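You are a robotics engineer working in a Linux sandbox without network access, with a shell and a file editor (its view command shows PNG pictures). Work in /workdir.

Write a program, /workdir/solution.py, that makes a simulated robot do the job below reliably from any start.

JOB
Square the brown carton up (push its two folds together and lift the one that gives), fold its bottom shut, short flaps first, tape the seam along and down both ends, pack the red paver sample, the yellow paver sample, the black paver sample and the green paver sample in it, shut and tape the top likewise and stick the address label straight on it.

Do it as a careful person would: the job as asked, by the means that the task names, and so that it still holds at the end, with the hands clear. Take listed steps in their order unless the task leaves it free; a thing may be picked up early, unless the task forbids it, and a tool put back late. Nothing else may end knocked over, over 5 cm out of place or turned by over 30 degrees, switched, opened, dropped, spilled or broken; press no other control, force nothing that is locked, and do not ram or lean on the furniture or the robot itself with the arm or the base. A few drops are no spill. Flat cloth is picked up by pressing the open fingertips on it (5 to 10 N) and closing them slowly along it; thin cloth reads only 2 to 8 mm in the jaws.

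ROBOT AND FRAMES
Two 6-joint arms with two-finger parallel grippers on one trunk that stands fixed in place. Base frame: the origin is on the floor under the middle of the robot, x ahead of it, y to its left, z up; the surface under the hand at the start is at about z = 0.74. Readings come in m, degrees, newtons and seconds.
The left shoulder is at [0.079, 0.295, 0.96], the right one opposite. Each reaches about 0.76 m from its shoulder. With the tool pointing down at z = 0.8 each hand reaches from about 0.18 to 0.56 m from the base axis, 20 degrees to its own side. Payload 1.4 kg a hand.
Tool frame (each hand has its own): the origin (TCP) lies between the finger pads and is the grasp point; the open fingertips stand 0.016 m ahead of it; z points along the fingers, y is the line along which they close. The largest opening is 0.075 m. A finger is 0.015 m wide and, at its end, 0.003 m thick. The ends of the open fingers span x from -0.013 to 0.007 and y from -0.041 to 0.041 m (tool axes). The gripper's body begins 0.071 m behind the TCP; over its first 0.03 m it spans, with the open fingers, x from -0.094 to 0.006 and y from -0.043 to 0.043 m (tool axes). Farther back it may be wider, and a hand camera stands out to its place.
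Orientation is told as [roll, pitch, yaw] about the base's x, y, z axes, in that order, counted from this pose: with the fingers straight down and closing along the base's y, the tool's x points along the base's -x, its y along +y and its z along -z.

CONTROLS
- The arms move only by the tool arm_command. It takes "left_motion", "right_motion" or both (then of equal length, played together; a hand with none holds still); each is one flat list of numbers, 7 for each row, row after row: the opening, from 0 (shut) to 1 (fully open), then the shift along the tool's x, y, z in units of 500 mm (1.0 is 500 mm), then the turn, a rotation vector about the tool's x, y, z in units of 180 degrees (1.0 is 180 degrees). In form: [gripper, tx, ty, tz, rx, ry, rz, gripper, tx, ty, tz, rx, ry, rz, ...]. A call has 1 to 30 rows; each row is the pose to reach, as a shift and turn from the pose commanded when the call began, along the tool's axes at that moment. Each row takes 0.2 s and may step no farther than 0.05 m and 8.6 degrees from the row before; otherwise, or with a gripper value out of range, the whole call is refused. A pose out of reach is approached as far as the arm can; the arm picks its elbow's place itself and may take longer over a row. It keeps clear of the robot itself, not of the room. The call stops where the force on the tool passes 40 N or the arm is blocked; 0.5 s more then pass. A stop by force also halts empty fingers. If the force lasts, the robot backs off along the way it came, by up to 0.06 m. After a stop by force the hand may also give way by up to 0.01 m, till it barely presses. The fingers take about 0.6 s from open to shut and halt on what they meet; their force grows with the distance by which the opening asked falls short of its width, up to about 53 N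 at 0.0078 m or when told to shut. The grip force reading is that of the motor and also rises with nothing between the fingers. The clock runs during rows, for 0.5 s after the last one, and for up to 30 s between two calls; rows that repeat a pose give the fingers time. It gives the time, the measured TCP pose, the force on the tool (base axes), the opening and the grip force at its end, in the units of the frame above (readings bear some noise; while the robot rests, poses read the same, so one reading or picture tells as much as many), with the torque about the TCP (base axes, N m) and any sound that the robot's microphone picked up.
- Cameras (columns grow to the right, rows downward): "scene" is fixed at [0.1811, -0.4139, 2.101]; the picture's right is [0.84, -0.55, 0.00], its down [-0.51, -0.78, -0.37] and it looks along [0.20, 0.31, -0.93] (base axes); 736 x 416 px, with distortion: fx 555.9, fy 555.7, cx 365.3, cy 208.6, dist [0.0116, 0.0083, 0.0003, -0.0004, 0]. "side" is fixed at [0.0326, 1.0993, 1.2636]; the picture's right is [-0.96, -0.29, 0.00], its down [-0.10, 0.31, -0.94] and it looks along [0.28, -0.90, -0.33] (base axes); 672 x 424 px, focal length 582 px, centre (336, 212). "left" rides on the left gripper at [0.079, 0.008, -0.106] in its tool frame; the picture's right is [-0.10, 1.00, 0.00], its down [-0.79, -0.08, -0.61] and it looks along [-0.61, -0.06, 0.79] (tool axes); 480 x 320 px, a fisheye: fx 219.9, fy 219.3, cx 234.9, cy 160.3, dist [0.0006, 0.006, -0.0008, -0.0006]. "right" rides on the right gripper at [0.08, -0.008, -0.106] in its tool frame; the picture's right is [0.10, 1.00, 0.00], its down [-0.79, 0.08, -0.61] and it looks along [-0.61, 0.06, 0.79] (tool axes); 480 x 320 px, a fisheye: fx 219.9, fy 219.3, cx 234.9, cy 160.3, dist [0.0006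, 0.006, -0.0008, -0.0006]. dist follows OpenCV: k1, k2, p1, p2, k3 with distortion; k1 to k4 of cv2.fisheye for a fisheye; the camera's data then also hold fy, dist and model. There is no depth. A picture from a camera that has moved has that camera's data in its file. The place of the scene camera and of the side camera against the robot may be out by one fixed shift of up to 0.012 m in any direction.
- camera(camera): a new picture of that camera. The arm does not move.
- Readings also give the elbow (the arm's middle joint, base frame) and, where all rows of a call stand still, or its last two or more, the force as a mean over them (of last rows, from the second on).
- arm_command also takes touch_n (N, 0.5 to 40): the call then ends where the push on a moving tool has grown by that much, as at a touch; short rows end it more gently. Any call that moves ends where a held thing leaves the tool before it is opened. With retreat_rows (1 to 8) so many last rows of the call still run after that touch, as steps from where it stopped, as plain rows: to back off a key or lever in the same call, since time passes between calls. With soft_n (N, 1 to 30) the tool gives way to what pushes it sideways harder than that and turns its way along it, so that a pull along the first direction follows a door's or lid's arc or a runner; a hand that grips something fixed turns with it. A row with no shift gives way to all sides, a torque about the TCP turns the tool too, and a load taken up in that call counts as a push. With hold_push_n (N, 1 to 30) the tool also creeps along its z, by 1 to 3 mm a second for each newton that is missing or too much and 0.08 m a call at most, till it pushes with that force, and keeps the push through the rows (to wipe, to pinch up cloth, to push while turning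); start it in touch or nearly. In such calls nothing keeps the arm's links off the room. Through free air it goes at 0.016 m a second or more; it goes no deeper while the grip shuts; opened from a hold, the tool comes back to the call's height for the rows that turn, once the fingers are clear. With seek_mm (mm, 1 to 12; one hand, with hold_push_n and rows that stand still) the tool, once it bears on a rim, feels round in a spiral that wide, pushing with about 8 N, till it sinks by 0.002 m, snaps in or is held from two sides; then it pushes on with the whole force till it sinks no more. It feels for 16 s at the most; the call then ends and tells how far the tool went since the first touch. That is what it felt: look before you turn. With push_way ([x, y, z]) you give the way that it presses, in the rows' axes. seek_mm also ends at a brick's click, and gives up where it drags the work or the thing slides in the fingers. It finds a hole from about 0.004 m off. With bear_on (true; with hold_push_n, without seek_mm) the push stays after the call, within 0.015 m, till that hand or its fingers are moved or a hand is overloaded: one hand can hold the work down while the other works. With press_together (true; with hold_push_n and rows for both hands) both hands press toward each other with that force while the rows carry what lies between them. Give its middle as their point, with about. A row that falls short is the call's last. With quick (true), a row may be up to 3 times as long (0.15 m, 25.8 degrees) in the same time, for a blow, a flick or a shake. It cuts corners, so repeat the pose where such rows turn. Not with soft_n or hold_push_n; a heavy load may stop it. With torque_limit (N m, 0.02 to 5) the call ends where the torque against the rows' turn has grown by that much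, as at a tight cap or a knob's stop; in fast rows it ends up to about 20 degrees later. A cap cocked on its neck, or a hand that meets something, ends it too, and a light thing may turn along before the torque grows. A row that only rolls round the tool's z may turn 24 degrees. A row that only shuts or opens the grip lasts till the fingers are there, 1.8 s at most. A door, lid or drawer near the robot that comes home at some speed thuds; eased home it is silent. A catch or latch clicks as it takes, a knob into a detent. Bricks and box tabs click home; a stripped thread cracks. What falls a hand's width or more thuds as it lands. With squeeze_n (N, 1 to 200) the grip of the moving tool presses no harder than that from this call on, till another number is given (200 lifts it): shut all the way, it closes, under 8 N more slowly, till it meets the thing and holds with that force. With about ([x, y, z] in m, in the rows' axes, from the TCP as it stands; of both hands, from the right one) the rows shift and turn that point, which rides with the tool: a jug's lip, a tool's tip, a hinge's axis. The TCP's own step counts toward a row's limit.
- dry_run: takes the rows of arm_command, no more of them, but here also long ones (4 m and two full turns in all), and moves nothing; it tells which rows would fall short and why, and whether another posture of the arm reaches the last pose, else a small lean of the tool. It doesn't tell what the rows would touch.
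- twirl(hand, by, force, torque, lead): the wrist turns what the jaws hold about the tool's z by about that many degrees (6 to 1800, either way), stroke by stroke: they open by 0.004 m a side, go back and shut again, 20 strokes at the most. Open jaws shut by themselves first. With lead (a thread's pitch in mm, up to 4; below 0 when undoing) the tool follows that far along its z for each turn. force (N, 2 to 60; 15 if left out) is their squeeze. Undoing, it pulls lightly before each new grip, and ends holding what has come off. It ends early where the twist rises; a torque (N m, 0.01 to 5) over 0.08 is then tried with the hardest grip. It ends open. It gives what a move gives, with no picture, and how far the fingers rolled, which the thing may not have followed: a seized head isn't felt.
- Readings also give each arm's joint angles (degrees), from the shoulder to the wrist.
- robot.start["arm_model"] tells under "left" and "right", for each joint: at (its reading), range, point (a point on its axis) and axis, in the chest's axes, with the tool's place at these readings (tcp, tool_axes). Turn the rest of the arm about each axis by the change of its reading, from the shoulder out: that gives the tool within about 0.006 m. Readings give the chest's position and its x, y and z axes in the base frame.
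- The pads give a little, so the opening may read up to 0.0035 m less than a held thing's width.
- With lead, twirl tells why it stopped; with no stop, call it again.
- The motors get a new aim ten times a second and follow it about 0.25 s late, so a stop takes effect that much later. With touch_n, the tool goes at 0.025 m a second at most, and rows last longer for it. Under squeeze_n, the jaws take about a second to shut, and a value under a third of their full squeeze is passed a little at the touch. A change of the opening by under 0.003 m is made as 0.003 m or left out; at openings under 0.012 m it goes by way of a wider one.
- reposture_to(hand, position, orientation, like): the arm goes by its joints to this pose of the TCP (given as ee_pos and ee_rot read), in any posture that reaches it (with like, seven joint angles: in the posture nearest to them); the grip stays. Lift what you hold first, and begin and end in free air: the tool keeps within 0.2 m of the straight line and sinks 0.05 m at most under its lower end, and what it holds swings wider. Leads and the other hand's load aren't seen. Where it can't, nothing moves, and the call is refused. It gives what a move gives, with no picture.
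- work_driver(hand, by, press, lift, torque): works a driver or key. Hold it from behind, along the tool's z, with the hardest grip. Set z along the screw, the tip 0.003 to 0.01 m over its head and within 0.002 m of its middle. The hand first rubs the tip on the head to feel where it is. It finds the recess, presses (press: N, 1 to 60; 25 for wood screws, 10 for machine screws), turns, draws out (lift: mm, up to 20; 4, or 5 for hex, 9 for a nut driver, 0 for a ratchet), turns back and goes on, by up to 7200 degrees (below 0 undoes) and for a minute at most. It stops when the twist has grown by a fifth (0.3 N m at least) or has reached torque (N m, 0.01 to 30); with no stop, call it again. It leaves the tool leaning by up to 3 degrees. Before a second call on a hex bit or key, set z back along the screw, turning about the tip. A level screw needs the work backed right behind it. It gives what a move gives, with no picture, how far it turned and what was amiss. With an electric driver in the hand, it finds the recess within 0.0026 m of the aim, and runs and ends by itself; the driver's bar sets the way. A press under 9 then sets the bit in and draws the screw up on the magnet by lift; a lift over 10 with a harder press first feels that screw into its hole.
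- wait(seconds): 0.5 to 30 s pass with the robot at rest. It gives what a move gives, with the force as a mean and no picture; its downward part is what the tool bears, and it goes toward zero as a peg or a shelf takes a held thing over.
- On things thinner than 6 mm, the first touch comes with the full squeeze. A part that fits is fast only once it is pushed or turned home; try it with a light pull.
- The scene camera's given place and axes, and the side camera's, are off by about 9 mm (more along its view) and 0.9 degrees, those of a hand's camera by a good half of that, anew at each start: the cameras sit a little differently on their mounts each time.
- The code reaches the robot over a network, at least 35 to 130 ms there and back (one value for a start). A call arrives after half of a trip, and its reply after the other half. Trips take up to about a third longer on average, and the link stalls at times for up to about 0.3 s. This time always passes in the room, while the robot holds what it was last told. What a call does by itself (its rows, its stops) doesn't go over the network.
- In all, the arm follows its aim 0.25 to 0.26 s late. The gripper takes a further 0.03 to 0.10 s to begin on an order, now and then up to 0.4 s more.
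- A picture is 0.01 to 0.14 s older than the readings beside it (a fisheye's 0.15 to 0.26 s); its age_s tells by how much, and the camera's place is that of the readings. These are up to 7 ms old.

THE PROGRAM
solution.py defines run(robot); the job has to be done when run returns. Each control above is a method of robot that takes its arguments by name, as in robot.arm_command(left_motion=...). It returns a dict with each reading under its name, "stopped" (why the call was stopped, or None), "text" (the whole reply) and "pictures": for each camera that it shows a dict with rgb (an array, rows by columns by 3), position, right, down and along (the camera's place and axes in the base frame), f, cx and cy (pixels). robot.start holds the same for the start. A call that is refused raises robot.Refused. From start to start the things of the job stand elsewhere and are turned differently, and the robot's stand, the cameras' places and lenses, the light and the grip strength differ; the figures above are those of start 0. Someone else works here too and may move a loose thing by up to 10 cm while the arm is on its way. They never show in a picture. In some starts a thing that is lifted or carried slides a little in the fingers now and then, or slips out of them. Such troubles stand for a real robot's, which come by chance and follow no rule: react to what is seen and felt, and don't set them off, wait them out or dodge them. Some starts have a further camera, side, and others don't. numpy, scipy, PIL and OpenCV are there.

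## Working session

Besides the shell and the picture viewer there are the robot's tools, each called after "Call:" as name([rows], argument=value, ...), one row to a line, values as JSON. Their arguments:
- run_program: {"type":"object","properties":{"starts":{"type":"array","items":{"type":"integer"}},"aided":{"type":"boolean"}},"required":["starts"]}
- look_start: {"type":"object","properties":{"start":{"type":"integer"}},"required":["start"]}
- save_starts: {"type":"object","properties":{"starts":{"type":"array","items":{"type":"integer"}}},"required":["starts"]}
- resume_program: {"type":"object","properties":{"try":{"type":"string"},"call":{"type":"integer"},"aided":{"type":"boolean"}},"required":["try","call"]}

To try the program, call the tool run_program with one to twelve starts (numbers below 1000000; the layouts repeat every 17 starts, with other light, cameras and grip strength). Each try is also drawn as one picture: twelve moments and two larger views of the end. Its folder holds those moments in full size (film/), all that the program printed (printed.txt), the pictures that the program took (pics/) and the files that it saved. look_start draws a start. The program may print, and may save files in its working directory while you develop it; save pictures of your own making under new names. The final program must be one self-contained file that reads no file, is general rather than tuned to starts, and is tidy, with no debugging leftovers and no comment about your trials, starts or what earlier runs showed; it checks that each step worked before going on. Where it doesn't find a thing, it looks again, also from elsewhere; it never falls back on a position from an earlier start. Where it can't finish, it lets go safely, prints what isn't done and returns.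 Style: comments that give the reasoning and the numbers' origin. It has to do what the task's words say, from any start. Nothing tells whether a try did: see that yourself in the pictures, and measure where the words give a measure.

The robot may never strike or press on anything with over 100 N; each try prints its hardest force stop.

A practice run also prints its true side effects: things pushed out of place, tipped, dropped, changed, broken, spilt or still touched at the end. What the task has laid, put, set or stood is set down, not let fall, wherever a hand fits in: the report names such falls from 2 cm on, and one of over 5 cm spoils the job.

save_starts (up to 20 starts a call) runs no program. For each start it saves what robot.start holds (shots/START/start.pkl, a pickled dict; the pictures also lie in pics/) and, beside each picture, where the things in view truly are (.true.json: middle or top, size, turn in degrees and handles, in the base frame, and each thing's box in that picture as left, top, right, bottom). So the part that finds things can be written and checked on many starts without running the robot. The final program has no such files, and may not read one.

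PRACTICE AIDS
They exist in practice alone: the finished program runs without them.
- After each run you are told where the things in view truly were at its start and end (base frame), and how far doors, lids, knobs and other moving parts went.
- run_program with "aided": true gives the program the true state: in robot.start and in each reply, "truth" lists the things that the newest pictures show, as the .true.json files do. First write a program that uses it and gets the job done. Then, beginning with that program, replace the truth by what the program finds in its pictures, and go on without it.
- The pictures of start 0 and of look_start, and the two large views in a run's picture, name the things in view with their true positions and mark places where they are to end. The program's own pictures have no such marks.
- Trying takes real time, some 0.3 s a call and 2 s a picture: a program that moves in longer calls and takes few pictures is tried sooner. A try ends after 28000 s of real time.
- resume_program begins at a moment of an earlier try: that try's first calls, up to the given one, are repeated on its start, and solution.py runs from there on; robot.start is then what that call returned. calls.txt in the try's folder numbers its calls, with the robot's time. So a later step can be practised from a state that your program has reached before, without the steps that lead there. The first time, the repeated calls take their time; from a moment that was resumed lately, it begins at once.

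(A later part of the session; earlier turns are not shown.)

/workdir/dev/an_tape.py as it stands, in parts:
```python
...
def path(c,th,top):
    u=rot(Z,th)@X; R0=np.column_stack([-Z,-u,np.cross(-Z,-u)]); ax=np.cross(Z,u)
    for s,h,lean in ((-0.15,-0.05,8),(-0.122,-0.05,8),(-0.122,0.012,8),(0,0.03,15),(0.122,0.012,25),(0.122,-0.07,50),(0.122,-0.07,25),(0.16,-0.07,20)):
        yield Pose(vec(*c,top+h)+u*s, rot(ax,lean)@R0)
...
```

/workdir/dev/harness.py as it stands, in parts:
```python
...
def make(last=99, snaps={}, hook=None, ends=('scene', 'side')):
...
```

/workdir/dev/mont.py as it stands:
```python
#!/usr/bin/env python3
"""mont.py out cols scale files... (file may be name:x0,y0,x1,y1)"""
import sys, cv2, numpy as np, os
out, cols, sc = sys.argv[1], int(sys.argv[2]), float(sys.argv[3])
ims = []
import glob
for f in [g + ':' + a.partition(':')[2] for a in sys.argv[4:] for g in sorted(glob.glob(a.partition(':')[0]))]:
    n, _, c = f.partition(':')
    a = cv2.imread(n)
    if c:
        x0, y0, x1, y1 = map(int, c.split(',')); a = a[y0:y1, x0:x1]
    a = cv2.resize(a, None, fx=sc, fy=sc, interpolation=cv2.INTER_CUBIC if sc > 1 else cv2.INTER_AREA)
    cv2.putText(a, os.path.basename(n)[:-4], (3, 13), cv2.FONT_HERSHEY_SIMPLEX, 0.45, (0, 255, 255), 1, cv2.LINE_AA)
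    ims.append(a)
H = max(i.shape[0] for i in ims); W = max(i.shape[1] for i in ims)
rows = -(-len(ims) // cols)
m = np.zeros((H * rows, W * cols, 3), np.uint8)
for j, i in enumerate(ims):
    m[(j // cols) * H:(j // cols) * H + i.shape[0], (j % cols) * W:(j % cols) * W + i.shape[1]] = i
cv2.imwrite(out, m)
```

```bash
cd /workdir; cat > solution.py <<'E'
import sys; sys.path.insert(0, '/workdir/dev')
import harness
run = harness.make(last=99, snaps={'bend_near': ('scene',), 'take_over': ('scene',), 'swing': ('scene',)}, ends=('scene', 'side'))
E
```

```text
(no output)
```

Call:
resume_program(try="077_start70", call=168, aided=true)

```text
start 70: the program ran to its end; ended at 1115 s after 440 calls; force stops 0; side effects: none; picture: runs/081_start70/film.png
truly, at the start (base frame, m): brown carton middle [0.395, -0.164, 0.742], turned -66.0 degrees; paver sample middle [0.368, 0.21, 0.757], turned 87.0 degrees; brown carton inside top [0.357, -0.181, 0.818], turned -66.0 degrees; paver sample middle [0.356, 0.071, 0.757], turned -89.0 degrees; paver sample middle [0.614, -0.033, 0.757], turned 124.0 degrees; paver sample middle [0.486, 0.204, 0.757], turned 22.0 degrees; address label middle [0.583, 0.218, 0.815], turned -95.0 degrees; brown carton left wall middle [0.381, -0.132, 0.748], turned to 2.0 degrees (shut 90.0, open 0.0); brown carton left bottom flap middle [0.306, -0.165, 0.748], turned to 0.0 degrees (shut 90.0, open 0.0); brown carton front bottom flap middle [0.317, -0.199, 0.742], turned to 0.0 degrees (shut 90.0, open 0.0); brown carton left top flap middle [0.456, -0.098, 0.748], turned to 0.0 degrees (shut 90.0, open 0.0); brown carton front top flap middle [0.474, -0.128, 0.742], turned to 0.0 degrees (shut 90.0,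 open 0.0); brown carton back wall middle [0.457, -0.3, 0.751], turned to 178.0 degrees (shut 90.0, open 0.0); brown carton back bottom flap middle [0.378, -0.336, 0.751], turned to 0.0 degrees (shut 90.0, open 0.0); brown carton back top flap middle [0.535, -0.265, 0.751], turned to 0.0 degrees (shut 90.0, open 0.0); brown carton right wall middle [0.471, -0.333, 0.744], turned to 2.0 degrees (shut 90.0, open 0.0)
truly, at the end (base frame, m): brown carton middle [0.504, -0.09, 0.79], turned -56.0 degrees; address label middle [0.469, -0.118, 0.84], turned -145.0 degrees
truly, parts that move: brown carton left wall turns from 90 (shut) to 0 (open) degrees: 2 at the start, 2 to 88 on the way, 87.4 at the end; brown carton left bottom flap turns from 90 (shut) to 0 (open) degrees: 0 at the start, 0 to 125.8 on the way, 89.7 at the end; brown carton front bottom flap turns from 90 (shut) to 0 (open) degrees: 0 at the start, -0.5 to 90.3 on the way, 90 at the end; brown carton left top flap turns from 90 (shut) to 0 (open) degrees: 0 at the start, 0 to 109.2 on the way, 89.9 at the end; brown carton front top flap turns from 90 (shut) to 0 (open) degrees: 0 at the start, -2.9 to 90.3 on the way, 90.2 at the end; brown carton back wall turns from 90 (shut) to 0 (open) degrees: 178 at the start, 92 to 178 on the way, 92.6 at the end; brown carton back bottom flap turns from 90 (shut) to 0 (open) degrees: 0 at the start, -6.2 to 90.3 on the way, 90 at the end; brown carton back top flap turns from 90 (shut) to 0 (open) degrees: 0 at the start, -4.2 to 90.3 on the way, 90.1 at the end
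done to 16
```

```bash
cd /workdir; python dev/show.py 081_start70 "STEP 5" 400 | grep -v "take:\|put:" | cut -c1-170
```

```text
/workdir/runs/081_start70
[168|0] === STEP 5 fold the bottom shut long
[169|319] bend_near_flap:726 l e[2 2 -5] F[2 1 0] w59.6 r e[6 -4 -12] F[1 3 3] w46.6 | .405 -.129 -55 z864 lw88 rbf116 lbf59 Kbf-5
[172|319] FIT see_box:169 guess (.402 -.130 -56) got (.398 -.130 -54) [-7. 9.] share .97 true (.405 -.129 -55) ([.34, -.171, .864], -55.0,
[173|322] bend_near_flap:728 l e[-1 1 0] F[0 1 0] w59.6 r e[6 -4 -12] F[1 2 2] w46.6 | .405 -.130 -55 z864 lw88 rbf116 lbf59 Kbf-5
[175|324] bend_near_flap:730 l e[-3 1 -10] F[3 -1 5] w40.7 r e[6 -4 -12] F[2 4 3] w46.6 | .405 -.130 -55 z864 lw88 rbf116 lbf126 Kbf-5
[177|329] bend_near_flap:731 l e[-1 -5 -2] F[-2 -3 9] w40.7 r e[6 -4 -12] F[1 4 4] w46.2 | .405 -.128 -55 z864 lw88 rbf116 lbf103 fbf35 Kbf-5
[179|329] FIT see_box:169 guess (.398 -.130 -54) got (.400 -.129 -56) [-6. 9.] share .98 true (.405 -.128 -55) ([.34, -.169, .864], -55.0,
[180|332] take_over_near_flap:747 l e[-1 -5 -1] F[-2 -1 10] w40.7 r e[2 2 0] F[1 2 1] w63.3 | .405 -.128 -55 z864 lw87 rbf82 lbf103 fbf35 Kbf-5
[182|335] take_over_near_flap:749 l e[-6 -7 -6] F[-1 -2 9] w18.1 r e[-1 0 1] F[0 -1 0] | .405 -.124 -55 z864 lw87 rbf86 lbf99 fbf58 Kbf-5
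[184|336] take_over_near_flap:750 l e[-6 -7 -6] F[-1 -2 9] w18.1 r e[0 1 0] F[-2 -1 0] | .405 -.124 -55 z864 lw87 rbf86 lbf99 fbf58 Kbf-5
[186|339] take_over_near_flap:751 l e[-3 -4 -6] F[-2 -1 1] w18.1 r e[3 -1 -2] F[2 -1 8] | .408 -.123 -54 z864 lw87 rbf86 lbf97 fbf62 Kbf-5
[188|341] take_over_near_flap:754 l e[0 -1 -6] F[1 0 -2] w30.0 r e[4 0 -2] F[0 -1 8] | .408 -.122 -55 z864 lw87 rbf86 lbf89 fbf61 Kbf-5 ftf-3
[190|343] take_over_near_flap:755 l e[0 0 0] F[-1 -1 -1] w30.0 r e[4 0 -5] F[-2 0 6] | .409 -.122 -54 z864 lw88 rbf88 lbf89 fbf72 Kbf-6 ftf-3
[192|345] take_over_near_flap:757 r e[6 6 2] F[0 0 10] | .406 -.124 -55 z864 lw88 rbf90 lbf90 fbf90 Kbf-6
[194|348] fold_far_flap:792 l e[-2 -2 2] F[-6 -1 -4] w52.2 r e[6 6 2] F[0 2 11]
[196|348] FIT see_box:169 guess (.400 -.129 -56) got (.403 -.127 -55) [-7. 9.] share .98 true (.406 -.124 -55) ([.342, -.166, .864], -55.0,
[197|350] pinch_flap:643 l e[-2 -3 -4] F[-3 -1 -1] w52.2 r e[6 6 2] F[-1 1 10]
[198|352] pinch_flap:644 l e[-2 -1 -4] F[-1 0 0] w2.6 r e[6 6 2] F[0 -1 11]
[199|357] fold_far_flap:794 l e[-2 1 -2] F[-4 1 4] w2.6 r e[6 5 2] F[-1 0 12]
[200|359] fold_far_flap:795 l e[-2 2 -3] F[-1 0 0] w2.6 r e[6 6 2] F[0 1 11]
[201|360] fold_far_flap:796 l e[-2 1 -3] F[0 0 0] w22.6 r e[6 5 2] F[0 0 11]
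[202|362] fold_far_flap:797 l e[1 -3 -2] F[1 0 -1] w22.6 r e[6 5 2] F[0 1 10]
[203|365] fold_far_flap:800 l e[-1 -1 -2] F[-2 0 -2] w49.6 r e[6 5 2] F[0 1 11]
[204|367] fold_far_flap:801 l e[-7 6 -2] F[-2 1 14] w49.6 r e[5 5 2] F[0 -1 10]
[205|367] FIT see_box:169 guess (.403 -.127 -55) got (.398 -.129 -56) [. 9.] share .98 true (.399 -.129 -54) ([.335, -.171, .864], -54.0,
[206|370] fold_far_flap:808 l e[-9 5 -5] F[-2 1 18] w49.6 r e[-1 0 0] F[-2 0 -1] | .399 -.129 -54 z864 lw87 rbf90 lbf90 fbf90 Kbf88 Ktf-4
[209|371] checkpoint 06 call 209 real 174
[209|371] === STEP 6 tape the bottom
[213|379] SEE gun True (0.538 -0.547 40) err[-8, 1]), 0, 'tilt', 0) share 0.97
[222|399] lay_strip:846 l e[-9 5 -5] F[-2 1 17] w49.6 r e[0 0 -4] F[3 2 -3] w21.8
[224|399] FIT see_box:169 guess (.398 -.129 -56) got (.396 -.127 -56) [1. 9.] share .97 true None ([.335, -.172, .864], -54.0, 90)
[225|401] lay_strip:848 l e[-9 5 -5] F[-2 1 18] w49.6 r e[1 1 -5] F[1 1 -6] w21.8
[226|402] lay_strip:849 l e[-9 5 -5] F[-2 1 18] w49.6 r e[1 0 -5] F[2 2 -4] w21.8
[227|404] lay_strip:849 l e[-9 5 -5] F[-2 1 18] w49.6 r e[1 0 -4] F[1 0 -5] w21.8
[228|406] ODD arm_command ['heard: rip']
[228|406] lay_strip:850 l e[-9 5 -5] F[-2 1 18] w49.6 r e[-2 0 -6] F[5 0 -5] w21.8 rip
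[229|408] lay_strip:851 l e[-9 5 -5] F[-2 2 18] w49.6 r e[1 -1 -8] F[0 -1 -5] w21.8
[230|410] lay_strip:852 l e[-9 5 -5] F[0 1 17] w49.6 r e[1 -1 -7] F[1 0 -5] w21.8
[231|411] lay_strip:852 l e[-9 5 -5] F[-2 1 18] w49.6 r e[1 0 -6] F[3 1 -3] w21.8
[232|417] ODD arm_command ['heard: rip, rip']
[232|417] lay_strip:853 l e[-9 4 -6] F[-2 1 19] w49.6 r e[2 -1 -5] F[-1 -1 0] w21.8 rip, rip
[233|420] lay_strip:857 l e[-1 0 -3] F[1 1 1] w49.6 r e[1 -1 -4] F[1 -1 -1] w21.8
[234|426] lay_strip:867 l e[-1 1 -5] F[-2 -1 10] r e[1 -1 -4] F[0 -1 0] w21.8
[235|432] ODD arm_command ['heard: rip, rip, rip']
[235|432] lay_strip:870 l e[-1 1 -5] F[2 1 10] r e[3 -1 -5] F[2 0 1] w21.8 rip, rip, rip
[236|435] lay_strip:871 l e[-1 1 -5] F[1 1 11] r e[-1 0 0] F[1 -1 -4] w21.8
[237|438] ODD arm_command ['heard: rip']
[237|438] lay_strip:872 l e[2 3 -4] F[2 2 10] r e[16 -6 -5] F[-4 -1 -3] w21.8 rip
[238|440] lay_strip:873 l e[-1 2 -5] F[0 1 11] r e[3 -2 3] F[0 -2 -3] w21.8
[239|443] lay_strip:875 l e[-1 -2 -5] F[0 1 -1]
[240|448] lay_strip:876 l e[2 -2 0] F[-1 1 2]
[241|452] ODD arm_command ['heard: snap']
[241|452] lay_strip:878 r e[-3 1 -5] F[0 0 -5] w21.8 snap
[250|472] SEE gun True (0.539 -0.547 40) err[-7, 0]), 0, 'tilt', 0) share 0.96 |  rbf90 fbf90
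[253|473] checkpoint 07 call 253 real 503
[253|473] === STEP 7 turn the carton upright
[255|473] FIT see_box:169 guess (.396 -.127 -56) got (.420 -.192 -62) [. 9.] share .99 true None ([.354, -.225, .864], -61.0, 90)
[256|480] clasp:897 l e[-1 1 0] F[0 -1 0]
[257|486] clasp:897 r e[0 1 -9] F[7 4 -1]
[258|487] clasp:898 l e[1 3 3] F[-2 -1 0] r e[-1 -1 -7] F[2 1 -1]
[259|488] clasp:899 l e[0 2 3] F[-1 0 1] r e[-1 -2 -3] F[3 1 0]
[260|490] clasp:899 l e[1 2 2] F[-1 0 0] r e[1 0 -4] F[2 2 -2]
[261|492] clasp:900 l e[-1 1 4] F[-9 0 2] r e[-3 -2 -6] F[6 0 1]
[262|495] swing_over:916 l e[-3 1 -10] F[-7 0 -2] r e[-4 -2 -3] F[6 -1 -1] | .440 -.181 -60 z862 lw87 rbf90 fbf90 Kbf90
[265|499] swing_over:919 l e[0 0 -3] F[-8 0 -1] r e[-2 -1 -6] F[10 3 -1] | .364 -.147 -55 z849 lw87 rbf90 lbf90 fbf90 rtf3
[267|504] swing_over:920 l e[8 -11 12] F[-9 -4 1] r e[2 6 19] F[8 -1 5] | .415 -.124 -51 z790 lw87 rbf90 lbf90 fbf90
[269|506] swing_over:921 l e[0 -2 -2] F[1 0 -2] r e[-2 1 8] F[-4 -4 1] | .414 -.124 -51 z790 lw87 rbf90 lbf90
[271|511] swing_over:924 r e[-3 1 1] F[-2 1 -1] |  lw87 rbf90 lbf90 fbf90 Kbf90
[273|518] turn_over:931 l e[-3 0 6] F[-8 0 -2]
[275|518] FIT see_box:169 guess (.410 -.115 -55) got (.410 -.124 -51) [-. 9.] share .98 true None ([.472, -.073, .79], -51.0, 90)
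[276|520] turn_over:934 l e[1 3 4] F[-9 0 -3]
[277|522] turn_over:936 l e[2 2 -3] F[8 1 2] |  rbf90 fbf90 Kbf90
[280|523] checkpoint 08 call 280 real 628
[280|523] === STEP 8 pack the red paver
[281|523] SEE red True (0.369 0.211 179) err[1, 1]), 2, 'tilt', 0) share 0.95
[284|528] SEE red True (0.372 0.212 177) err[4, 2]), 0, 'tilt', 0) share 0.95
[291|542] pack:959 l e[0 -3 7] F[-12 -1 -6] w44.8
[292|542] FIT see_box:169 guess (.410 -.124 -51) got (.420 -.123 -56) [. 9.] share .98 true (.414 -.124 -51) ([.472, -.073, .79], -51.0, 9
[293|544] pack:961 l e[-1 2 6] F[-3 -1 -4] w44.8
[294|545] pack:962 l e[-1 1 6] F[-5 0 -4] w44.8
[295|547] pack:962 l e[-1 2 6] F[-12 -2 -6] w44.8
[296|550] pack:963 l e[1 0 6] F[-2 1 -2] w44.8
[297|552] pack:964 l e[1 0 5] F[4 0 -1] w44.8
[298|553] pack:964 l e[0 0 4] F[-4 0 -2] w44.8
[299|555] pack:965 l e[1 1 5] F[-6 -1 -2] w44.8
[300|556] pack:966 l e[3 0 7] F[-6 0 0] w52.5
[301|560] pack:968 l e[0 -2 -11] F[10 0 2] w52.5 |  rbf90 fbf90 Kbf90
[304|561] checkpoint 09 call 304 real 718
[304|561] === STEP 9 pack the yellow paver
[305|561] SEE yellow True (0.395 0.302 0) err[2, 1]), 0, 'tilt', 0) share 0.89
[308|565] SEE yellow True (0.400 0.302 -0) err[7, 1]), 0, 'tilt', 0) share 0.90
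[314|579] pack:959 l e[-2 -2 4] F[-8 0 -5] w44.8
[315|579] FIT see_box:169 guess (.420 -.123 -56) got (.430 -.120 -58) [. 9.] share .99 true (.420 -.121 -51) ([.477, -.07, .79], -51.0, 90
[316|580] pack:961 l e[0 1 8] F[-11 -1 -6] w44.8
[317|582] pack:962 l e[-1 1 1] F[0 0 -2] w44.8
[318|583] pack:962 l e[1 2 0] F[2 1 -2] w44.8
[319|587] pack:963 l e[4 0 9] F[4 0 0] w44.8
[320|588] pack:964 l e[3 0 5] F[-5 -2 -2] w44.8
[321|589] pack:964 l e[1 -1 5] F[-10 -3 -3] w44.8
[322|591] pack:965 l e[2 0 9] F[-8 -1 -1] w44.8
[323|593] pack:966 l e[3 0 9] F[-2 0 1] w52.5
[324|596] pack:968 l e[-2 3 -11] F[10 2 2] w52.5 |  rbf90 fbf90 Kbf90
[327|597] checkpoint 10 call 327 real 803
[327|597] === STEP 10 pack the black paver
[328|597] SEE black True (0.559 0.083 36) err[0, 1]), 1, 'tilt', 0) share 0.88
[330|606] nudge:370 l e[-5 -1 -6] F[3 1 0]
[332|615] nudge:372 l e[2 -2 -3] F[0 1 0]
[333|615] SEE black True (0.494 0.131 28) err[3, 3]), -3, 'tilt', 0) share 0.98
[335|628] nudge:370 r e[-1 -4 -11] F[0 2 -1]
[337|637] nudge:372 r e[-1 3 -2] F[2 0 2]
[338|637] SEE black True (0.436 0.114 30) err[3, 2]), 0, 'tilt', 0) share 0.95
[342|642] SEE black True (0.437 0.114 29) err[4, 2]), -1, 'tilt', 0) share 0.95
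[357|667] SEE black True (0.381 0.263 -37) err[3, 1]), -4, 'tilt', 0) share 0.89
[360|669] SEE black True (0.381 0.264 -34) err[3, 2]), -1, 'tilt', 0) share 0.88
[368|685] pack:959 l e[0 -1 1] F[10 1 0] w44.8
[369|685] FIT see_box:169 guess (.430 -.120 -58) got (.431 -.123 -58) [-. 9.] share .99 true None ([.478, -.071, .79], -5.0, 90)
[370|686] pack:961 l e[-1 -1 -6] F[3 0 -2] w44.8
[371|688] pack:962 l e[0 -1 -1] F[-9 -2 -5] w44.8
[372|690] pack:963 l e[-6 -4 -1] F[-2 0 -3] w44.8
[373|692] pack:964 l e[-6 -2 -1] F[2 -1 -2] w44.8
[374|693] pack:964 l e[-6 -2 -1] F[-1 -1 -1] w44.8
[375|695] pack:965 l e[1 -1 8] F[-5 -1 -2] w44.8
[376|697] pack:966 l e[3 0 9] F[-9 0 1] w52.5
[377|700] pack:968 l e[0 -3 -2] F[-5 -1 -2] w52.5 | .429 -.122 -53 z790 lw87 rbf90 fbf90 Kbf90
[380|701] checkpoint 11 call 380 real 1015
[380|701] === STEP 11 pack the green paver
[381|701] SEE green True (0.487 0.203 112) err[1, -1]), 0, 'tilt', 0) share 0.90
[383|712] nudge:370 l e[-4 -2 -8] F[1 0 -1]
[384|716] nudge:372 l e[0 -1 0] F[0 0 0]
[385|716] SEE green True (0.487 0.203 111) err[1, -1]), -1, 'tilt', 0) share 0.91
[387|725] nudge:370 l e[0 -2 -5] F[2 1 0]
[388|729] nudge:372 l e[0 -3 -2] F[-2 1 2]
[389|729] SEE green True (0.471 0.181 105) err[0, 0]), -2, 'tilt', 0) share 0.90
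[393|735] SEE green True (0.471 0.182 104) err[0, 1]), -3, 'tilt', 0) share 0.88
[408|759] SEE green True (0.405 0.259 145) err[2, 1]), -3, 'tilt', 0) share 0.85
[411|761] SEE green True (0.405 0.259 146) err[2, 1]), -2, 'tilt', 0) share 0.89
[418|775] pack:959 l e[0 -4 7] F[-4 -1 -3] w44.8
[419|775] FIT see_box:169 guess (.431 -.123 -58) got (.432 -.124 -57) [-. 9.] share .99 true (.429 -.122 -53) ([.489, -.074, .79], -54.0,
[420|777] pack:961 l e[-1 -3 -8] F[-7 -2 -6] w44.8
[421|778] pack:962 l e[-1 -2 -4] F[-5 -1 -5] w44.8
[422|780] pack:962 l e[1 -3 -3] F[7 1 0] w44.8
[423|782] pack:963 l e[2 -1 9] F[-8 -1 -4] w44.8
[424|784] pack:964 l e[2 -2 9] F[1 0 -1] w44.8
[425|785] pack:964 l e[-1 -3 3] F[-12 -3 -2] w44.8
[426|787] pack:965 l e[2 -2 6] F[-3 0 -1] w44.8
[427|789] pack:966 l e[2 -2 6] F[-4 -2 0] w52.5
[428|792] pack:968 l e[0 1 -10] F[4 0 1] w52.5 | .429 -.122 -53 z790 lw87 rbf90 fbf90 Kbf90
[431|793] checkpoint 12 call 431 real 1202
[431|793] === STEP 12 fold the top shut short
[432|795] SR:659 l e[0 0 -7] F[3 0 1] w52.5
[434|795] FIT see_box:169 guess (.432 -.124 -57) got (.425 -.125 -54) [-3. 93.] share .97 true (.429 -.122 -53) ([.489, -.074, .79], -53.0,
[435|798] pinch_flap:643 l e[-2 0 0] F[-1 2 1] w52.5
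[436|799] pinch_flap:644 l e[-1 1 1] F[-2 0 0] w2.6
[437|805] SR:665 r e[0 -1 -6] F[1 3 -1]
[438|806] SR:666 r e[-2 -4 -5] F[-1 0 -1]
[439|807] SR:666 r e[0 -1 -5] F[-1 2 -1]
[440|810] SR:667 r e[9 0 -2] F[6 0 3]
[441|812] SR:669 r e[26 4 4] F[4 1 6]
[442|814] SR:671 r e[1 -1 1] F[0 0 0]
[443|816] SR:665 r e[1 0 -8] F[3 4 0]
[444|817] SR:666 r e[-1 -3 -1] F[0 0 -2]
[445|819] SR:666 r e[3 2 -1] F[2 2 -1]
[446|822] SR:667 r e[-4 -5 -4] F[5 2 1]
[447|823] SR:669 r e[4 -3 5] F[1 -2 5]
[448|825] SR:671 r e[0 0 6] F[-2 -2 -1]
[449|828] SR:677 r e[-1 0 1] F[-1 -2 0] w71.0
[450|830] press_right_flap:685 r e[-3 -6 -2] F[-4 -3 5] w71.0
[451|831] press_right_flap:692 r e[-2 -4 -2] F[1 3 5] w46.2
[452|833] SR:679 l e[-1 1 1] F[-4 0 0] w22.6 r e[-2 -4 -2] F[1 3 5] w46.2
[453|834] SR:680 l e[0 1 -4] F[0 0 -1] w22.6 r e[-2 -4 -2] F[1 2 6] w46.2
[454|838] SL:698 l e[-2 -1 -4] F[0 0 1] r e[-2 -4 -2] F[0 2 5] w46.2
[455|838] FIT see_box:169 guess (.428 -.128 -54) got (.427 -.125 -54) [-1. 9.] share 1.00 true None ([.489, -.074, .79], -53.0, 90)
[456|840] SL:701 l e[-2 -1 -2] F[1 -1 1] r e[-2 -4 -2] F[2 1 5] w46.2
[457|842] SL:702 l e[-1 -1 -2] F[-1 0 -1] r e[-2 -4 -2] F[1 2 6] w46.2
[458|843] SL:702 l e[1 0 1] F[1 0 0] r e[-2 -4 -2] F[1 2 5] w46.2
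[459|845] SL:705 l e[-4 1 1] F[-5 -1 1] r e[-4 -4 -2] F[5 5 6] w46.2
[460|846] SL:705 l e[0 0 1] F[-5 0 2] r e[-7 -4 -2] F[3 2 5] w46.2
[461|848] SL:705 l e[0 0 1] F[-6 0 2] r e[-9 -4 -2] F[2 2 4] w46.2
[462|849] SL:705 l e[1 0 3] F[-4 1 4] r e[-8 -4 -2] F[-2 -1 3] w46.2
[463|851] SL:705 l e[6 0 5] F[0 0 3] r e[-5 -5 -3] F[2 3 4] w46.2
[464|852] SL:705 l e[-7 -1 -8] F[1 0 3] r e[-5 -5 -3] F[-1 2 4] w46.2
[465|855] SL:709 l e[-1 -1 -3] F[1 0 0] r e[-5 -5 -3] F[0 2 4] w46.2 |  rbf90 fbf90 Kbf90 rtf102 ltf56
[468|856] checkpoint 13 call 468 real 1393
[468|856] === STEP 13 fold the top shut long
[469|860] bend_near_flap:726 l e[2 0 -4] F[3 0 1] w59.6 r e[-5 -5 -3] F[0 1 5] w46.2 |  rbf90 fbf90 Kbf90 rtf102 ltf56
[472|860] FIT see_box:169 guess (.427 -.125 -54) got (.421 -.122 -53) [-4. 9.] share .98 true None ([.489, -.074, .79], -53.0, 90)
[473|863] bend_near_flap:728 l e[-1 2 1] F[-1 0 0] w59.6 r e[-5 -5 -3] F[0 1 4] w46.2 | .429 -.122 -53 z790 lw87 rbf90 fbf90 rtf102 ltf56
[475|866] bend_near_flap:730 l e[0 0 -1] F[1 0 7] w40.7 r e[-5 -5 -3] F[-1 2 4] w46.6 | .429 -.122 -53 z790 lw87 rbf90 fbf90 rtf102 ltf106
[477|871] bend_near_flap:731 l e[1 1 -2] F[-1 -1 10] w40.3 r e[-5 -5 -3] F[-1 2 5] w46.2 | .429 -.122 -53 z790 lw87 rbf90 fbf90 Kbf90 rtf102 ltf106 Ktf39
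[479|871] FIT see_box:169 guess (.421 -.122 -53) got (.429 -.127 -54) [-. 9.] share .99 true (.429 -.122 -53) ([.489, -.074, .79], -53.0,
[480|874] take_over_near_flap:747 l e[0 1 -2] F[-1 -1 9] w40.3 r e[1 2 3] F[2 3 1] w63.3 | .429 -.122 -53 z790 lw87 rbf90 fbf90 Kbf90 rtf88 ltf106 Ktf39
[482|876] take_over_near_flap:749 l e[-5 -7 -5] F[-1 -1 9] w17.8 r e[0 0 1] F[-1 0 -1] | .429 -.122 -53 z790 lw87 rbf90 fbf90 rtf89 ltf94 ftf-3 Ktf59
[484|879] take_over_near_flap:751 l e[-5 -6 -4] F[1 0 0] w17.4 r e[1 -3 -4] F[0 -3 6] | .429 -.122 -53 z790 lw87 rbf90 fbf90 rtf89 ltf90 ftf-3 Ktf66
[486|881] take_over_near_flap:754 l e[-3 -4 -6] F[1 1 -2] w30.3 r e[1 -3 -4] F[-1 -2 6] | .429 -.122 -53 z790 lw87 rbf90 fbf90 rtf89 ltf87 Ktf67
[488|883] take_over_near_flap:755 l e[1 1 1] F[1 1 -1] w30.3 r e[1 -2 -5] F[0 -2 5] | .431 -.121 -54 z790 lw87 fbf90 rtf89 ltf88 Ktf74
[490|885] take_over_near_flap:757 r e[7 4 2] F[-2 -1 10] | .431 -.121 -54 z790 lw87 fbf90 rtf90 ltf90 Ktf90
[492|888] fold_far_flap:792 l e[-2 -1 3] F[-7 -2 -2] w52.5 r e[8 4 2] F[0 1 12]
[494|888] FIT see_box:169 guess (.429 -.127 -54) got (.428 -.121 -53) [2. 9.] share .96 true (.431 -.121 -54) ([.491, -.074, .79], -54.0, 9
[495|890] pinch_flap:643 l e[-1 0 1] F[1 0 1] w52.5 r e[8 4 2] F[0 1 10]
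[496|892] pinch_flap:644 l e[-1 1 1] F[-1 1 1] w2.6 r e[8 4 2] F[-1 1 11]
[497|898] fold_far_flap:794 l e[-3 -1 -2] F[-4 0 3] w2.6 r e[8 4 2] F[-1 0 10]
[498|900] fold_far_flap:795 l e[-3 0 0] F[-2 -1 0] w2.6 r e[8 4 2] F[0 0 10]
[499|901] fold_far_flap:796 l e[-2 -1 -1] F[2 -1 -1] w22.6 r e[8 4 2] F[0 0 11]
[500|902] fold_far_flap:797 l e[2 0 0] F[1 -1 0] w22.6 r e[8 4 2] F[-1 1 10]
[501|905] fold_far_flap:800 l e[-1 -1 2] F[-1 -1 0] w49.6 r e[8 4 2] F[0 1 10]
[502|908] fold_far_flap:801 l e[-9 2 -3] F[-4 0 16] w49.6 r e[8 3 2] F[-1 0 10]
[503|908] FIT see_box:169 guess (.428 -.121 -53) got (.426 -.121 -54) [. 9.] share .99 true (.430 -.121 -54) ([.491, -.074, .79], -54.0, 9
[504|910] fold_far_flap:808 l e[-13 0 -7] F[-3 0 20] w49.6 r e[0 0 1] F[-2 0 0] | .430 -.121 -54 z790 lw87 rbf90 lbf90 fbf90 rtf90 ltf90 ftf90 Ktf90
[507|912] checkpoint 14 call 507 real 1566
[507|912] === STEP 14 tape the top
[511|919] SEE gun True (0.539 -0.547 39) err[-8, 0]), -1, 'tilt', 0) share 0.96
[518|937] lay_strip:846 l e[-13 1 -7] F[-1 1 19] w49.6 r e[-2 -1 -7] F[1 1 -4] w21.8
[520|937] FIT see_box:169 guess (.426 -.121 -54) got (.426 -.122 -55) [-. 9.] share .98 true None ([.491, -.074, .79], -54.0, 90)
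[521|939] lay_strip:848 l e[-13 1 -7] F[-2 1 19] w49.6 r e[-1 0 -9] F[3 3 -4] w21.8
[522|940] lay_strip:849 l e[-13 1 -7] F[-1 2 20] w49.6 r e[0 0 -5] F[3 3 -4] w21.8
[523|942] lay_strip:849 l e[-13 1 -7] F[-1 1 19] w49.6 r e[0 0 -5] F[3 1 -5] w21.8
[524|944] ODD arm_command ['heard: rip']
[524|944] lay_strip:850 l e[-13 1 -7] F[-2 2 20] w49.6 r e[-3 0 -3] F[5 1 -5] w21.8 rip
[525|946] lay_strip:851 l e[-13 1 -7] F[-2 0 18] w49.6 r e[-1 -1 -6] F[1 2 -4] w21.8
[526|948] lay_strip:852 l e[-13 1 -7] F[-2 1 18] w49.6 r e[1 -1 -5] F[2 1 -4] w21.8
[527|949] lay_strip:852 l e[-13 1 -7] F[-1 0 20] w49.6 r e[-1 -1 -6] F[1 2 -4] w21.8
[528|955] ODD arm_command ['heard: rip, rip, rip']
[528|955] lay_strip:853 l e[-12 1 -7] F[-2 1 18] w49.6 r e[2 0 -3] F[0 2 1] w21.8 rip, rip, rip
[529|958] lay_strip:857 l e[-2 0 -5] F[1 -1 0] w49.6 r e[2 0 -2] F[1 1 2] w21.8
[530|964] lay_strip:869 l e[0 -3 -2] F[-1 1 0] r e[1 0 -3] F[0 1 2] w21.8
[531|970] ODD arm_command ['heard: rip, rip, rip']
[531|970] lay_strip:870 r e[3 -1 -3] F[2 0 0] w21.8 rip, rip, rip
[532|972] lay_strip:871 r e[1 -2 -1] F[1 -2 -4] w21.8
[533|976] ODD arm_command ['heard: rip']
[533|976] lay_strip:872 r e[10 -2 0] F[-1 -1 -4] w21.8 rip
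[534|978] lay_strip:873 r e[2 -1 4] F[0 -2 -2] w21.8
[535|982] ODD arm_command ['heard: snap']
[535|982] lay_strip:878 r e[-3 -1 -4] F[-3 1 -4] w21.8 snap
[544|1000] SEE gun True (0.543 -0.546 39) err[-7, 0]), -1, 'tilt', 0) share 0.96 |  
[547|1001] checkpoint 15 call 547 real 1874
[547|1001] === STEP 15 stick the label on
[548|1005] label:975 r e[-2 0 1] F[2 -1 2] w52.9
[549|1005] FIT see_box:169 guess (.426 -.122 -55) got (.439 -.137 -56) [-. 9.] share .99 true None ([.504, -.09, .79], -56.0, 90)
[550|1005] SEE label True (0.584 0.217 -6) err[1, -1]), 0, 'tilt', 0) share 0.91
[551|1013] label:987 l e[-2 -1 0] F[-1 0 3] w30.0
[553|1013] SEE label True (0.583 0.217 -6) err[0, -1]), 0, 'tilt', 0) share 0.92
[554|1014] label:990 l e[2 1 3] F[2 0 1] w30.0
[555|1016] label:991 l e[-1 -2 -1] F[-1 -1 1] w30.0
[556|1017] label:991 l e[1 -1 2] F[0 -1 0] w30.0
[557|1019] label:992 l e[2 -1 3] F[0 1 0] w30.0
[558|1020] label:993 l e[1 0 2] F[2 0 0] w30.0
[559|1022] label:993 l e[2 0 3] F[1 0 0] w30.0
[560|1024] label:994 l e[3 1 7] F[0 1 1] w0.4
[561|1026] label:995 l e[-3 -1 -6] F[0 1 -2] w0.4
[562|1029] label:996 l e[-1 1 -1] F[1 2 -1] w0.4
[563|1032] label:1005 l e[0 -2 2] F[-1 1 1] w0.4
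[564|1037] label:1007 r e[1 4 3] F[0 0 0]
[565|1039] label:1008 l e[0 -1 2] F[-1 -1 1] w0.4
[566|1040] label:1009 l e[1 0 5] F[-1 -1 1] w0.4
[567|1042] label:1009 l e[0 0 2] F[0 0 1] w0.4
[568|1046] label:1010 l e[1 -1 4] F[0 0 1] w0.4
[569|1049] label:1013 r e[0 -4 2] F[1 1 9]
[570|1051] label:1018 r e[-1 -4 -7] F[1 2 -2]
[571|1054] label:1013 r e[0 -5 1] F[-3 -3 8]
[572|1055] label:1015 l e[1 -1 3] F[0 -1 0] w8.5 r e[0 -5 1] F[-2 -4 8]
[573|1058] label:1016 l e[1 -3 -3] F[2 0 -2] w8.5 r e[0 -5 1] F[-1 -2 8]
[574|1060] label:1017 l e[2 -2 0] F[1 -1 -1] w8.5 r e[0 -5 1] F[-2 -4 9]
[575|1062] label:1018 r e[0 -4 -8] F[1 3 -1]
[576|1064] label:1013 r e[2 -2 1] F[0 -2 10]
[577|1067] label:1018 r e[-1 -5 -8] F[1 2 -2]
[578|1069] label:1013 r e[1 -2 1] F[-1 -2 8]
[579|1071] label:1018 r e[0 -2 -4] F[1 3 0]
[580|1073] label:1019 r e[3 1 -3] F[1 0 -1] | .443 -.136 -55 z790 lw87 rtf90 ltf90 ftf90 Ktf90
[583|1074] checkpoint 16 call 583 real 2071
[583|1074] === STEP 16 put the tape gun back
[585|1082] tidy:1023 l e[1 -2 -1] F[1 -2 -1] w8.5
[588|1086] SEE gun True (0.541 -0.544 40) err[-8, 2]), 0, 'tilt', 0) share 0.97
[604|1110] SEE gun True (0.656 -0.534 -2) err[-6, 1]), 0, 'tilt', 0) share 0.94
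[605|1113] tidy:1025 r e[-4 0 0] F[0 1 -1] w52.9 |  
[608|1115] checkpoint 17 call 608 real 2153
[608|1115] end real 2153
```

View /workdir/runs/081_start70/film.png

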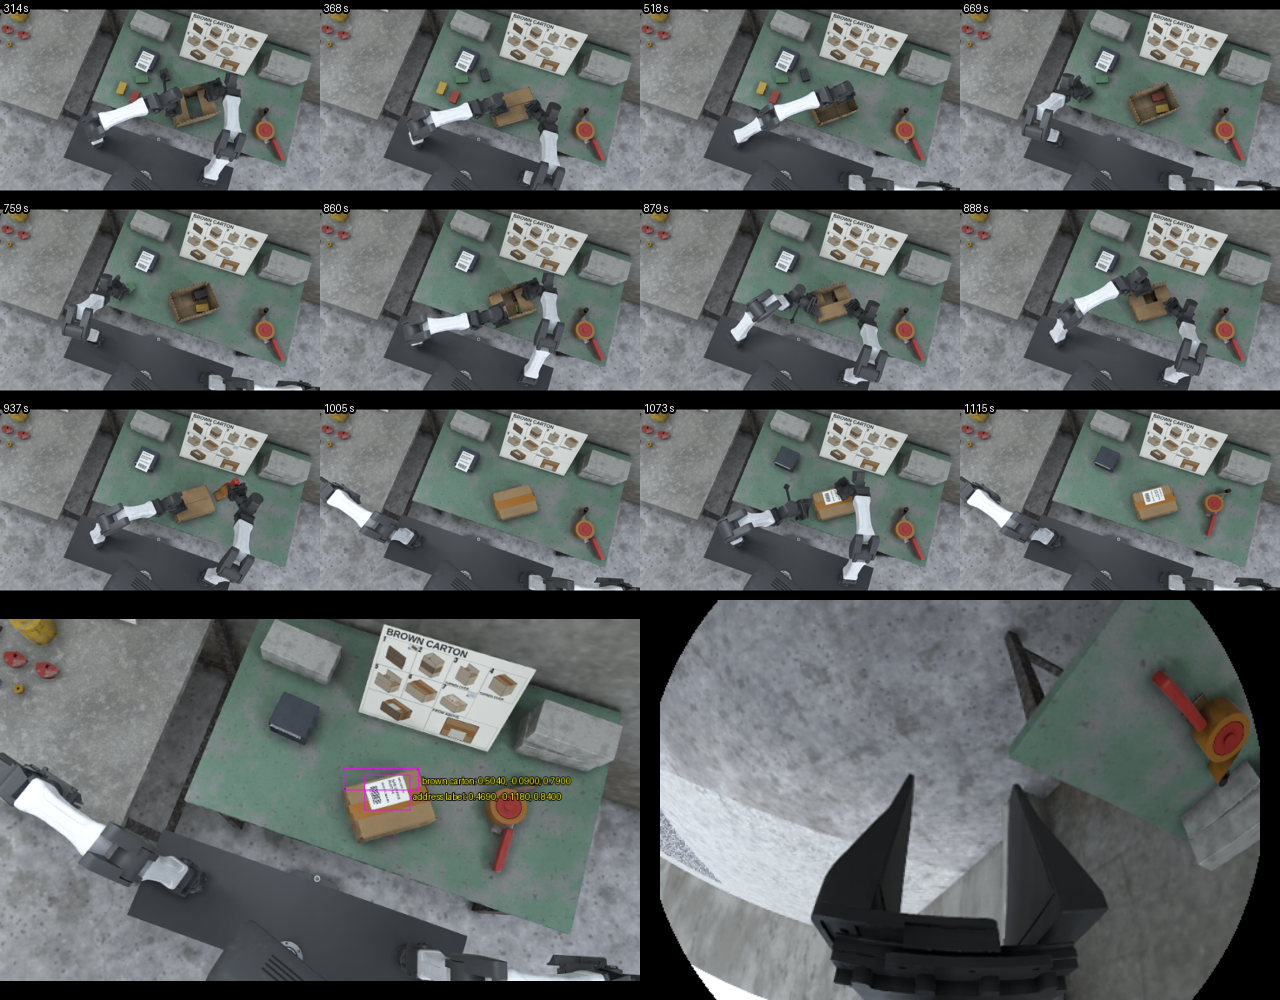

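```bash
cd /workdir; ls runs/081_start70/ | grep -i "end\|film"; ls runs/081_start70/film; python dev/mont.py v/a.png 3 2.5 "runs/081_start70/p*end06_scene.png:300,120,540,300" "runs/081_start70/p*end06_side.png:180,130,420,310" "runs/081_start70/p*end11_scene.png:300,120,540,300" "runs/081_start70/p*end14_side.png:180,130,420,310" "runs/081_start70/p*end16_scene.png:300,120,540,300" "runs/081_start70/p*end16_side.png:180,130,420,310"
```

```text
film
film.png
p170_bend_near_flap726_scene.pk
p170_bend_near_flap726_scene.png
p174_bend_near_flap728_scene.pk
p174_bend_near_flap728_scene.png
p176_bend_near_flap730_scene.pk
p176_bend_near_flap730_scene.png
p178_bend_near_flap731_scene.pk
p178_bend_near_flap731_scene.png
p207_end05_scene.pk
p207_end05_scene.png
p208_end05_side.pk
p208_end05_side.png
p251_end06_scene.pk
p251_end06_scene.png
p252_end06_side.pk
p252_end06_side.png
p278_end07_scene.pk
p278_end07_scene.png
p279_end07_side.pk
p279_end07_side.png
p302_end08_scene.pk
p302_end08_scene.png
p303_end08_side.pk
p303_end08_side.png
p325_end09_scene.pk
p325_end09_scene.png
p326_end09_side.pk
p326_end09_side.png
p378_end10_scene.pk
p378_end10_scene.png
p379_end10_side.pk
p379_end10_side.png
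p429_end11_scene.pk
p429_end11_scene.png
p430_end11_side.pk
p430_end11_side.png
p466_end12_scene.pk
p466_end12_scene.png
p467_end12_side.pk
p467_end12_side.png
p470_bend_near_flap726_scene.pk
p470_bend_near_flap726_scene.png
p474_bend_near_flap728_scene.pk
p474_bend_near_flap728_scene.png
p476_bend_near_flap730_scene.pk
p476_bend_near_flap730_scene.png
p478_bend_near_flap731_scene.pk
p478_bend_near_flap731_scene.png
p505_end13_scene.pk
p505_end13_scene.png
p506_end13_side.pk
p506_end13_side.png
p545_end14_scene.pk
p545_end14_scene.png
p546_end14_side.pk
p546_end14_side.png
p581_end15_scene.pk
p581_end15_scene.png
p582_end15_side.pk
p582_end15_side.png
p606_end16_scene.pk
p606_end16_scene.png
p607_end16_side.pk
p607_end16_side.png
00_314s.png
01_368s.png
02_518s.png
03_669s.png
04_759s.png
05_860s.png
06_879s.png
07_888s.png
08_937s.png
09_1005s.png
10_1073s.png
11_1115s.png
```

View /workdir/v/a.png

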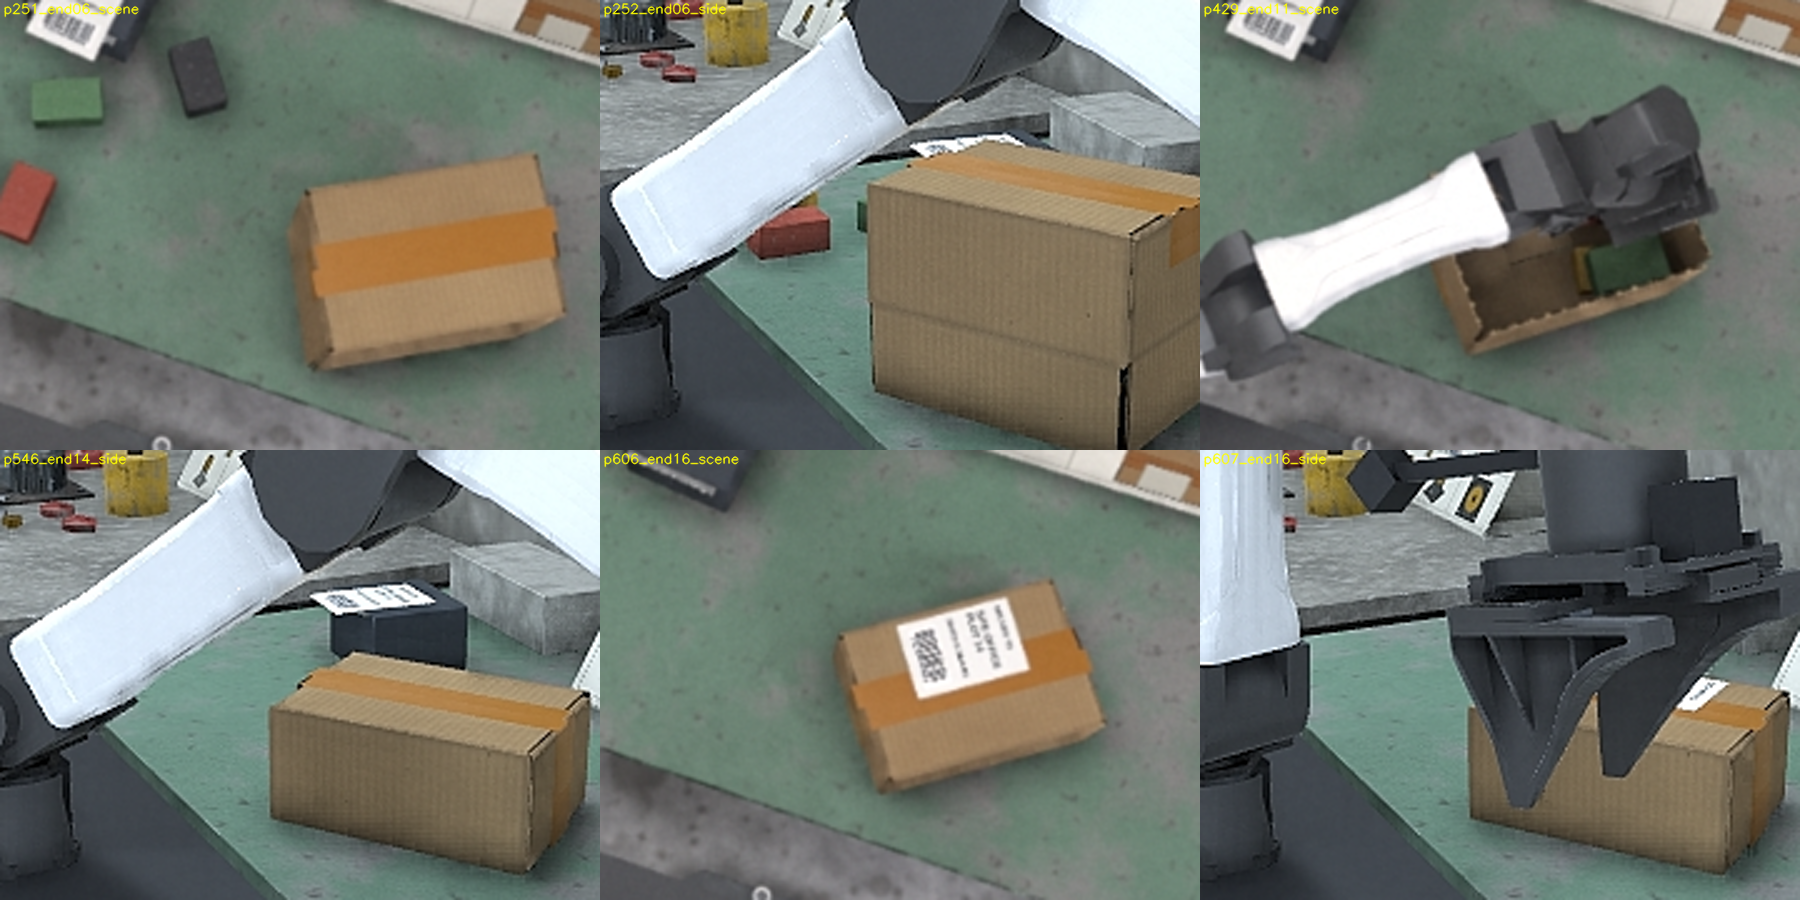

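```bash
cd /workdir; ls runs/081_start70/ | grep png | sed -n 18,60p | tr '\n' ' '; python dev/mont.py v/a.png 3 5 "runs/081_start70/p251*.png:400,180,500,280" "runs/081_start70/p249*scene.png:400,180,500,280" "runs/081_start70/p325*.png:370,160,470,260" "runs/081_start70/p545*.png:370,160,470,260"  "runs/081_start70/p378*.png:370,160,470,260" "runs/081_start70/p272*.png:370,160,470,260"; python dev/show.py 081_start70 "lay_strip:878" 12
```

```text
p205__scene.png p207_end05_scene.png p208_end05_side.png p212__scene.png p213__right.png p223__scene.png p224__right.png p249__scene.png p250__right.png p251_end06_scene.png p252_end06_side.png p254__scene.png p255__left.png p263_swing_over916_scene.png p266_swing_over919_scene.png p268_swing_over920_scene.png p270_swing_over921_scene.png p272_swing_over924_scene.png p274__scene.png p275__left.png p278_end07_scene.png p279_end07_side.png p281__scene.png p283__scene.png p284__left.png p292__scene.png p302_end08_scene.png p303_end08_side.png p305__scene.png p307__scene.png p308__left.png p315__scene.png p325_end09_scene.png p326_end09_side.png p328__scene.png p333__scene.png p338__scene.png p339__scene.png p341__scene.png p342__left.png p356__scene.png p357__left.png p359__scene.png /workdir/runs/081_start70
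[241|452] lay_strip:878 r e[-3 1 -5] F[0 0 -5] w21.8 snap
[243|463] put:310 r e[-1 -3 4] F[-9 0 -4] w21.8
[244|464] put:311 r e[0 -2 2] F[-3 0 -3] w21.8
[245|466] put:311 r e[1 -2 2] F[-5 0 -4] w21.8
[246|468] put:312 r e[4 -1 5] F[0 -1 -2] w21.8
[247|470] put:313 r e[4 0 7] F[1 -1 1] w52.9
[248|472] put:314 r e[-2 2 -6] F[7 -2 0] w52.9
[250|472] SEE gun True (0.539 -0.547 40) err[-7, 0]), 0, 'tilt', 0) share 0.96 |  rbf90 fbf90
[253|473] checkpoint 07 call 253 real 503
[253|473] === STEP 7 turn the carton upright
[255|473] FIT see_box:169 guess (.396 -.127 -56) got (.420 -.192 -62) [. 9.] share .99 true None ([.354, -.225, .864], -61.0, 90)
[256|480] clasp:897 l e[-1 1 0] F[0 -1 0]
```

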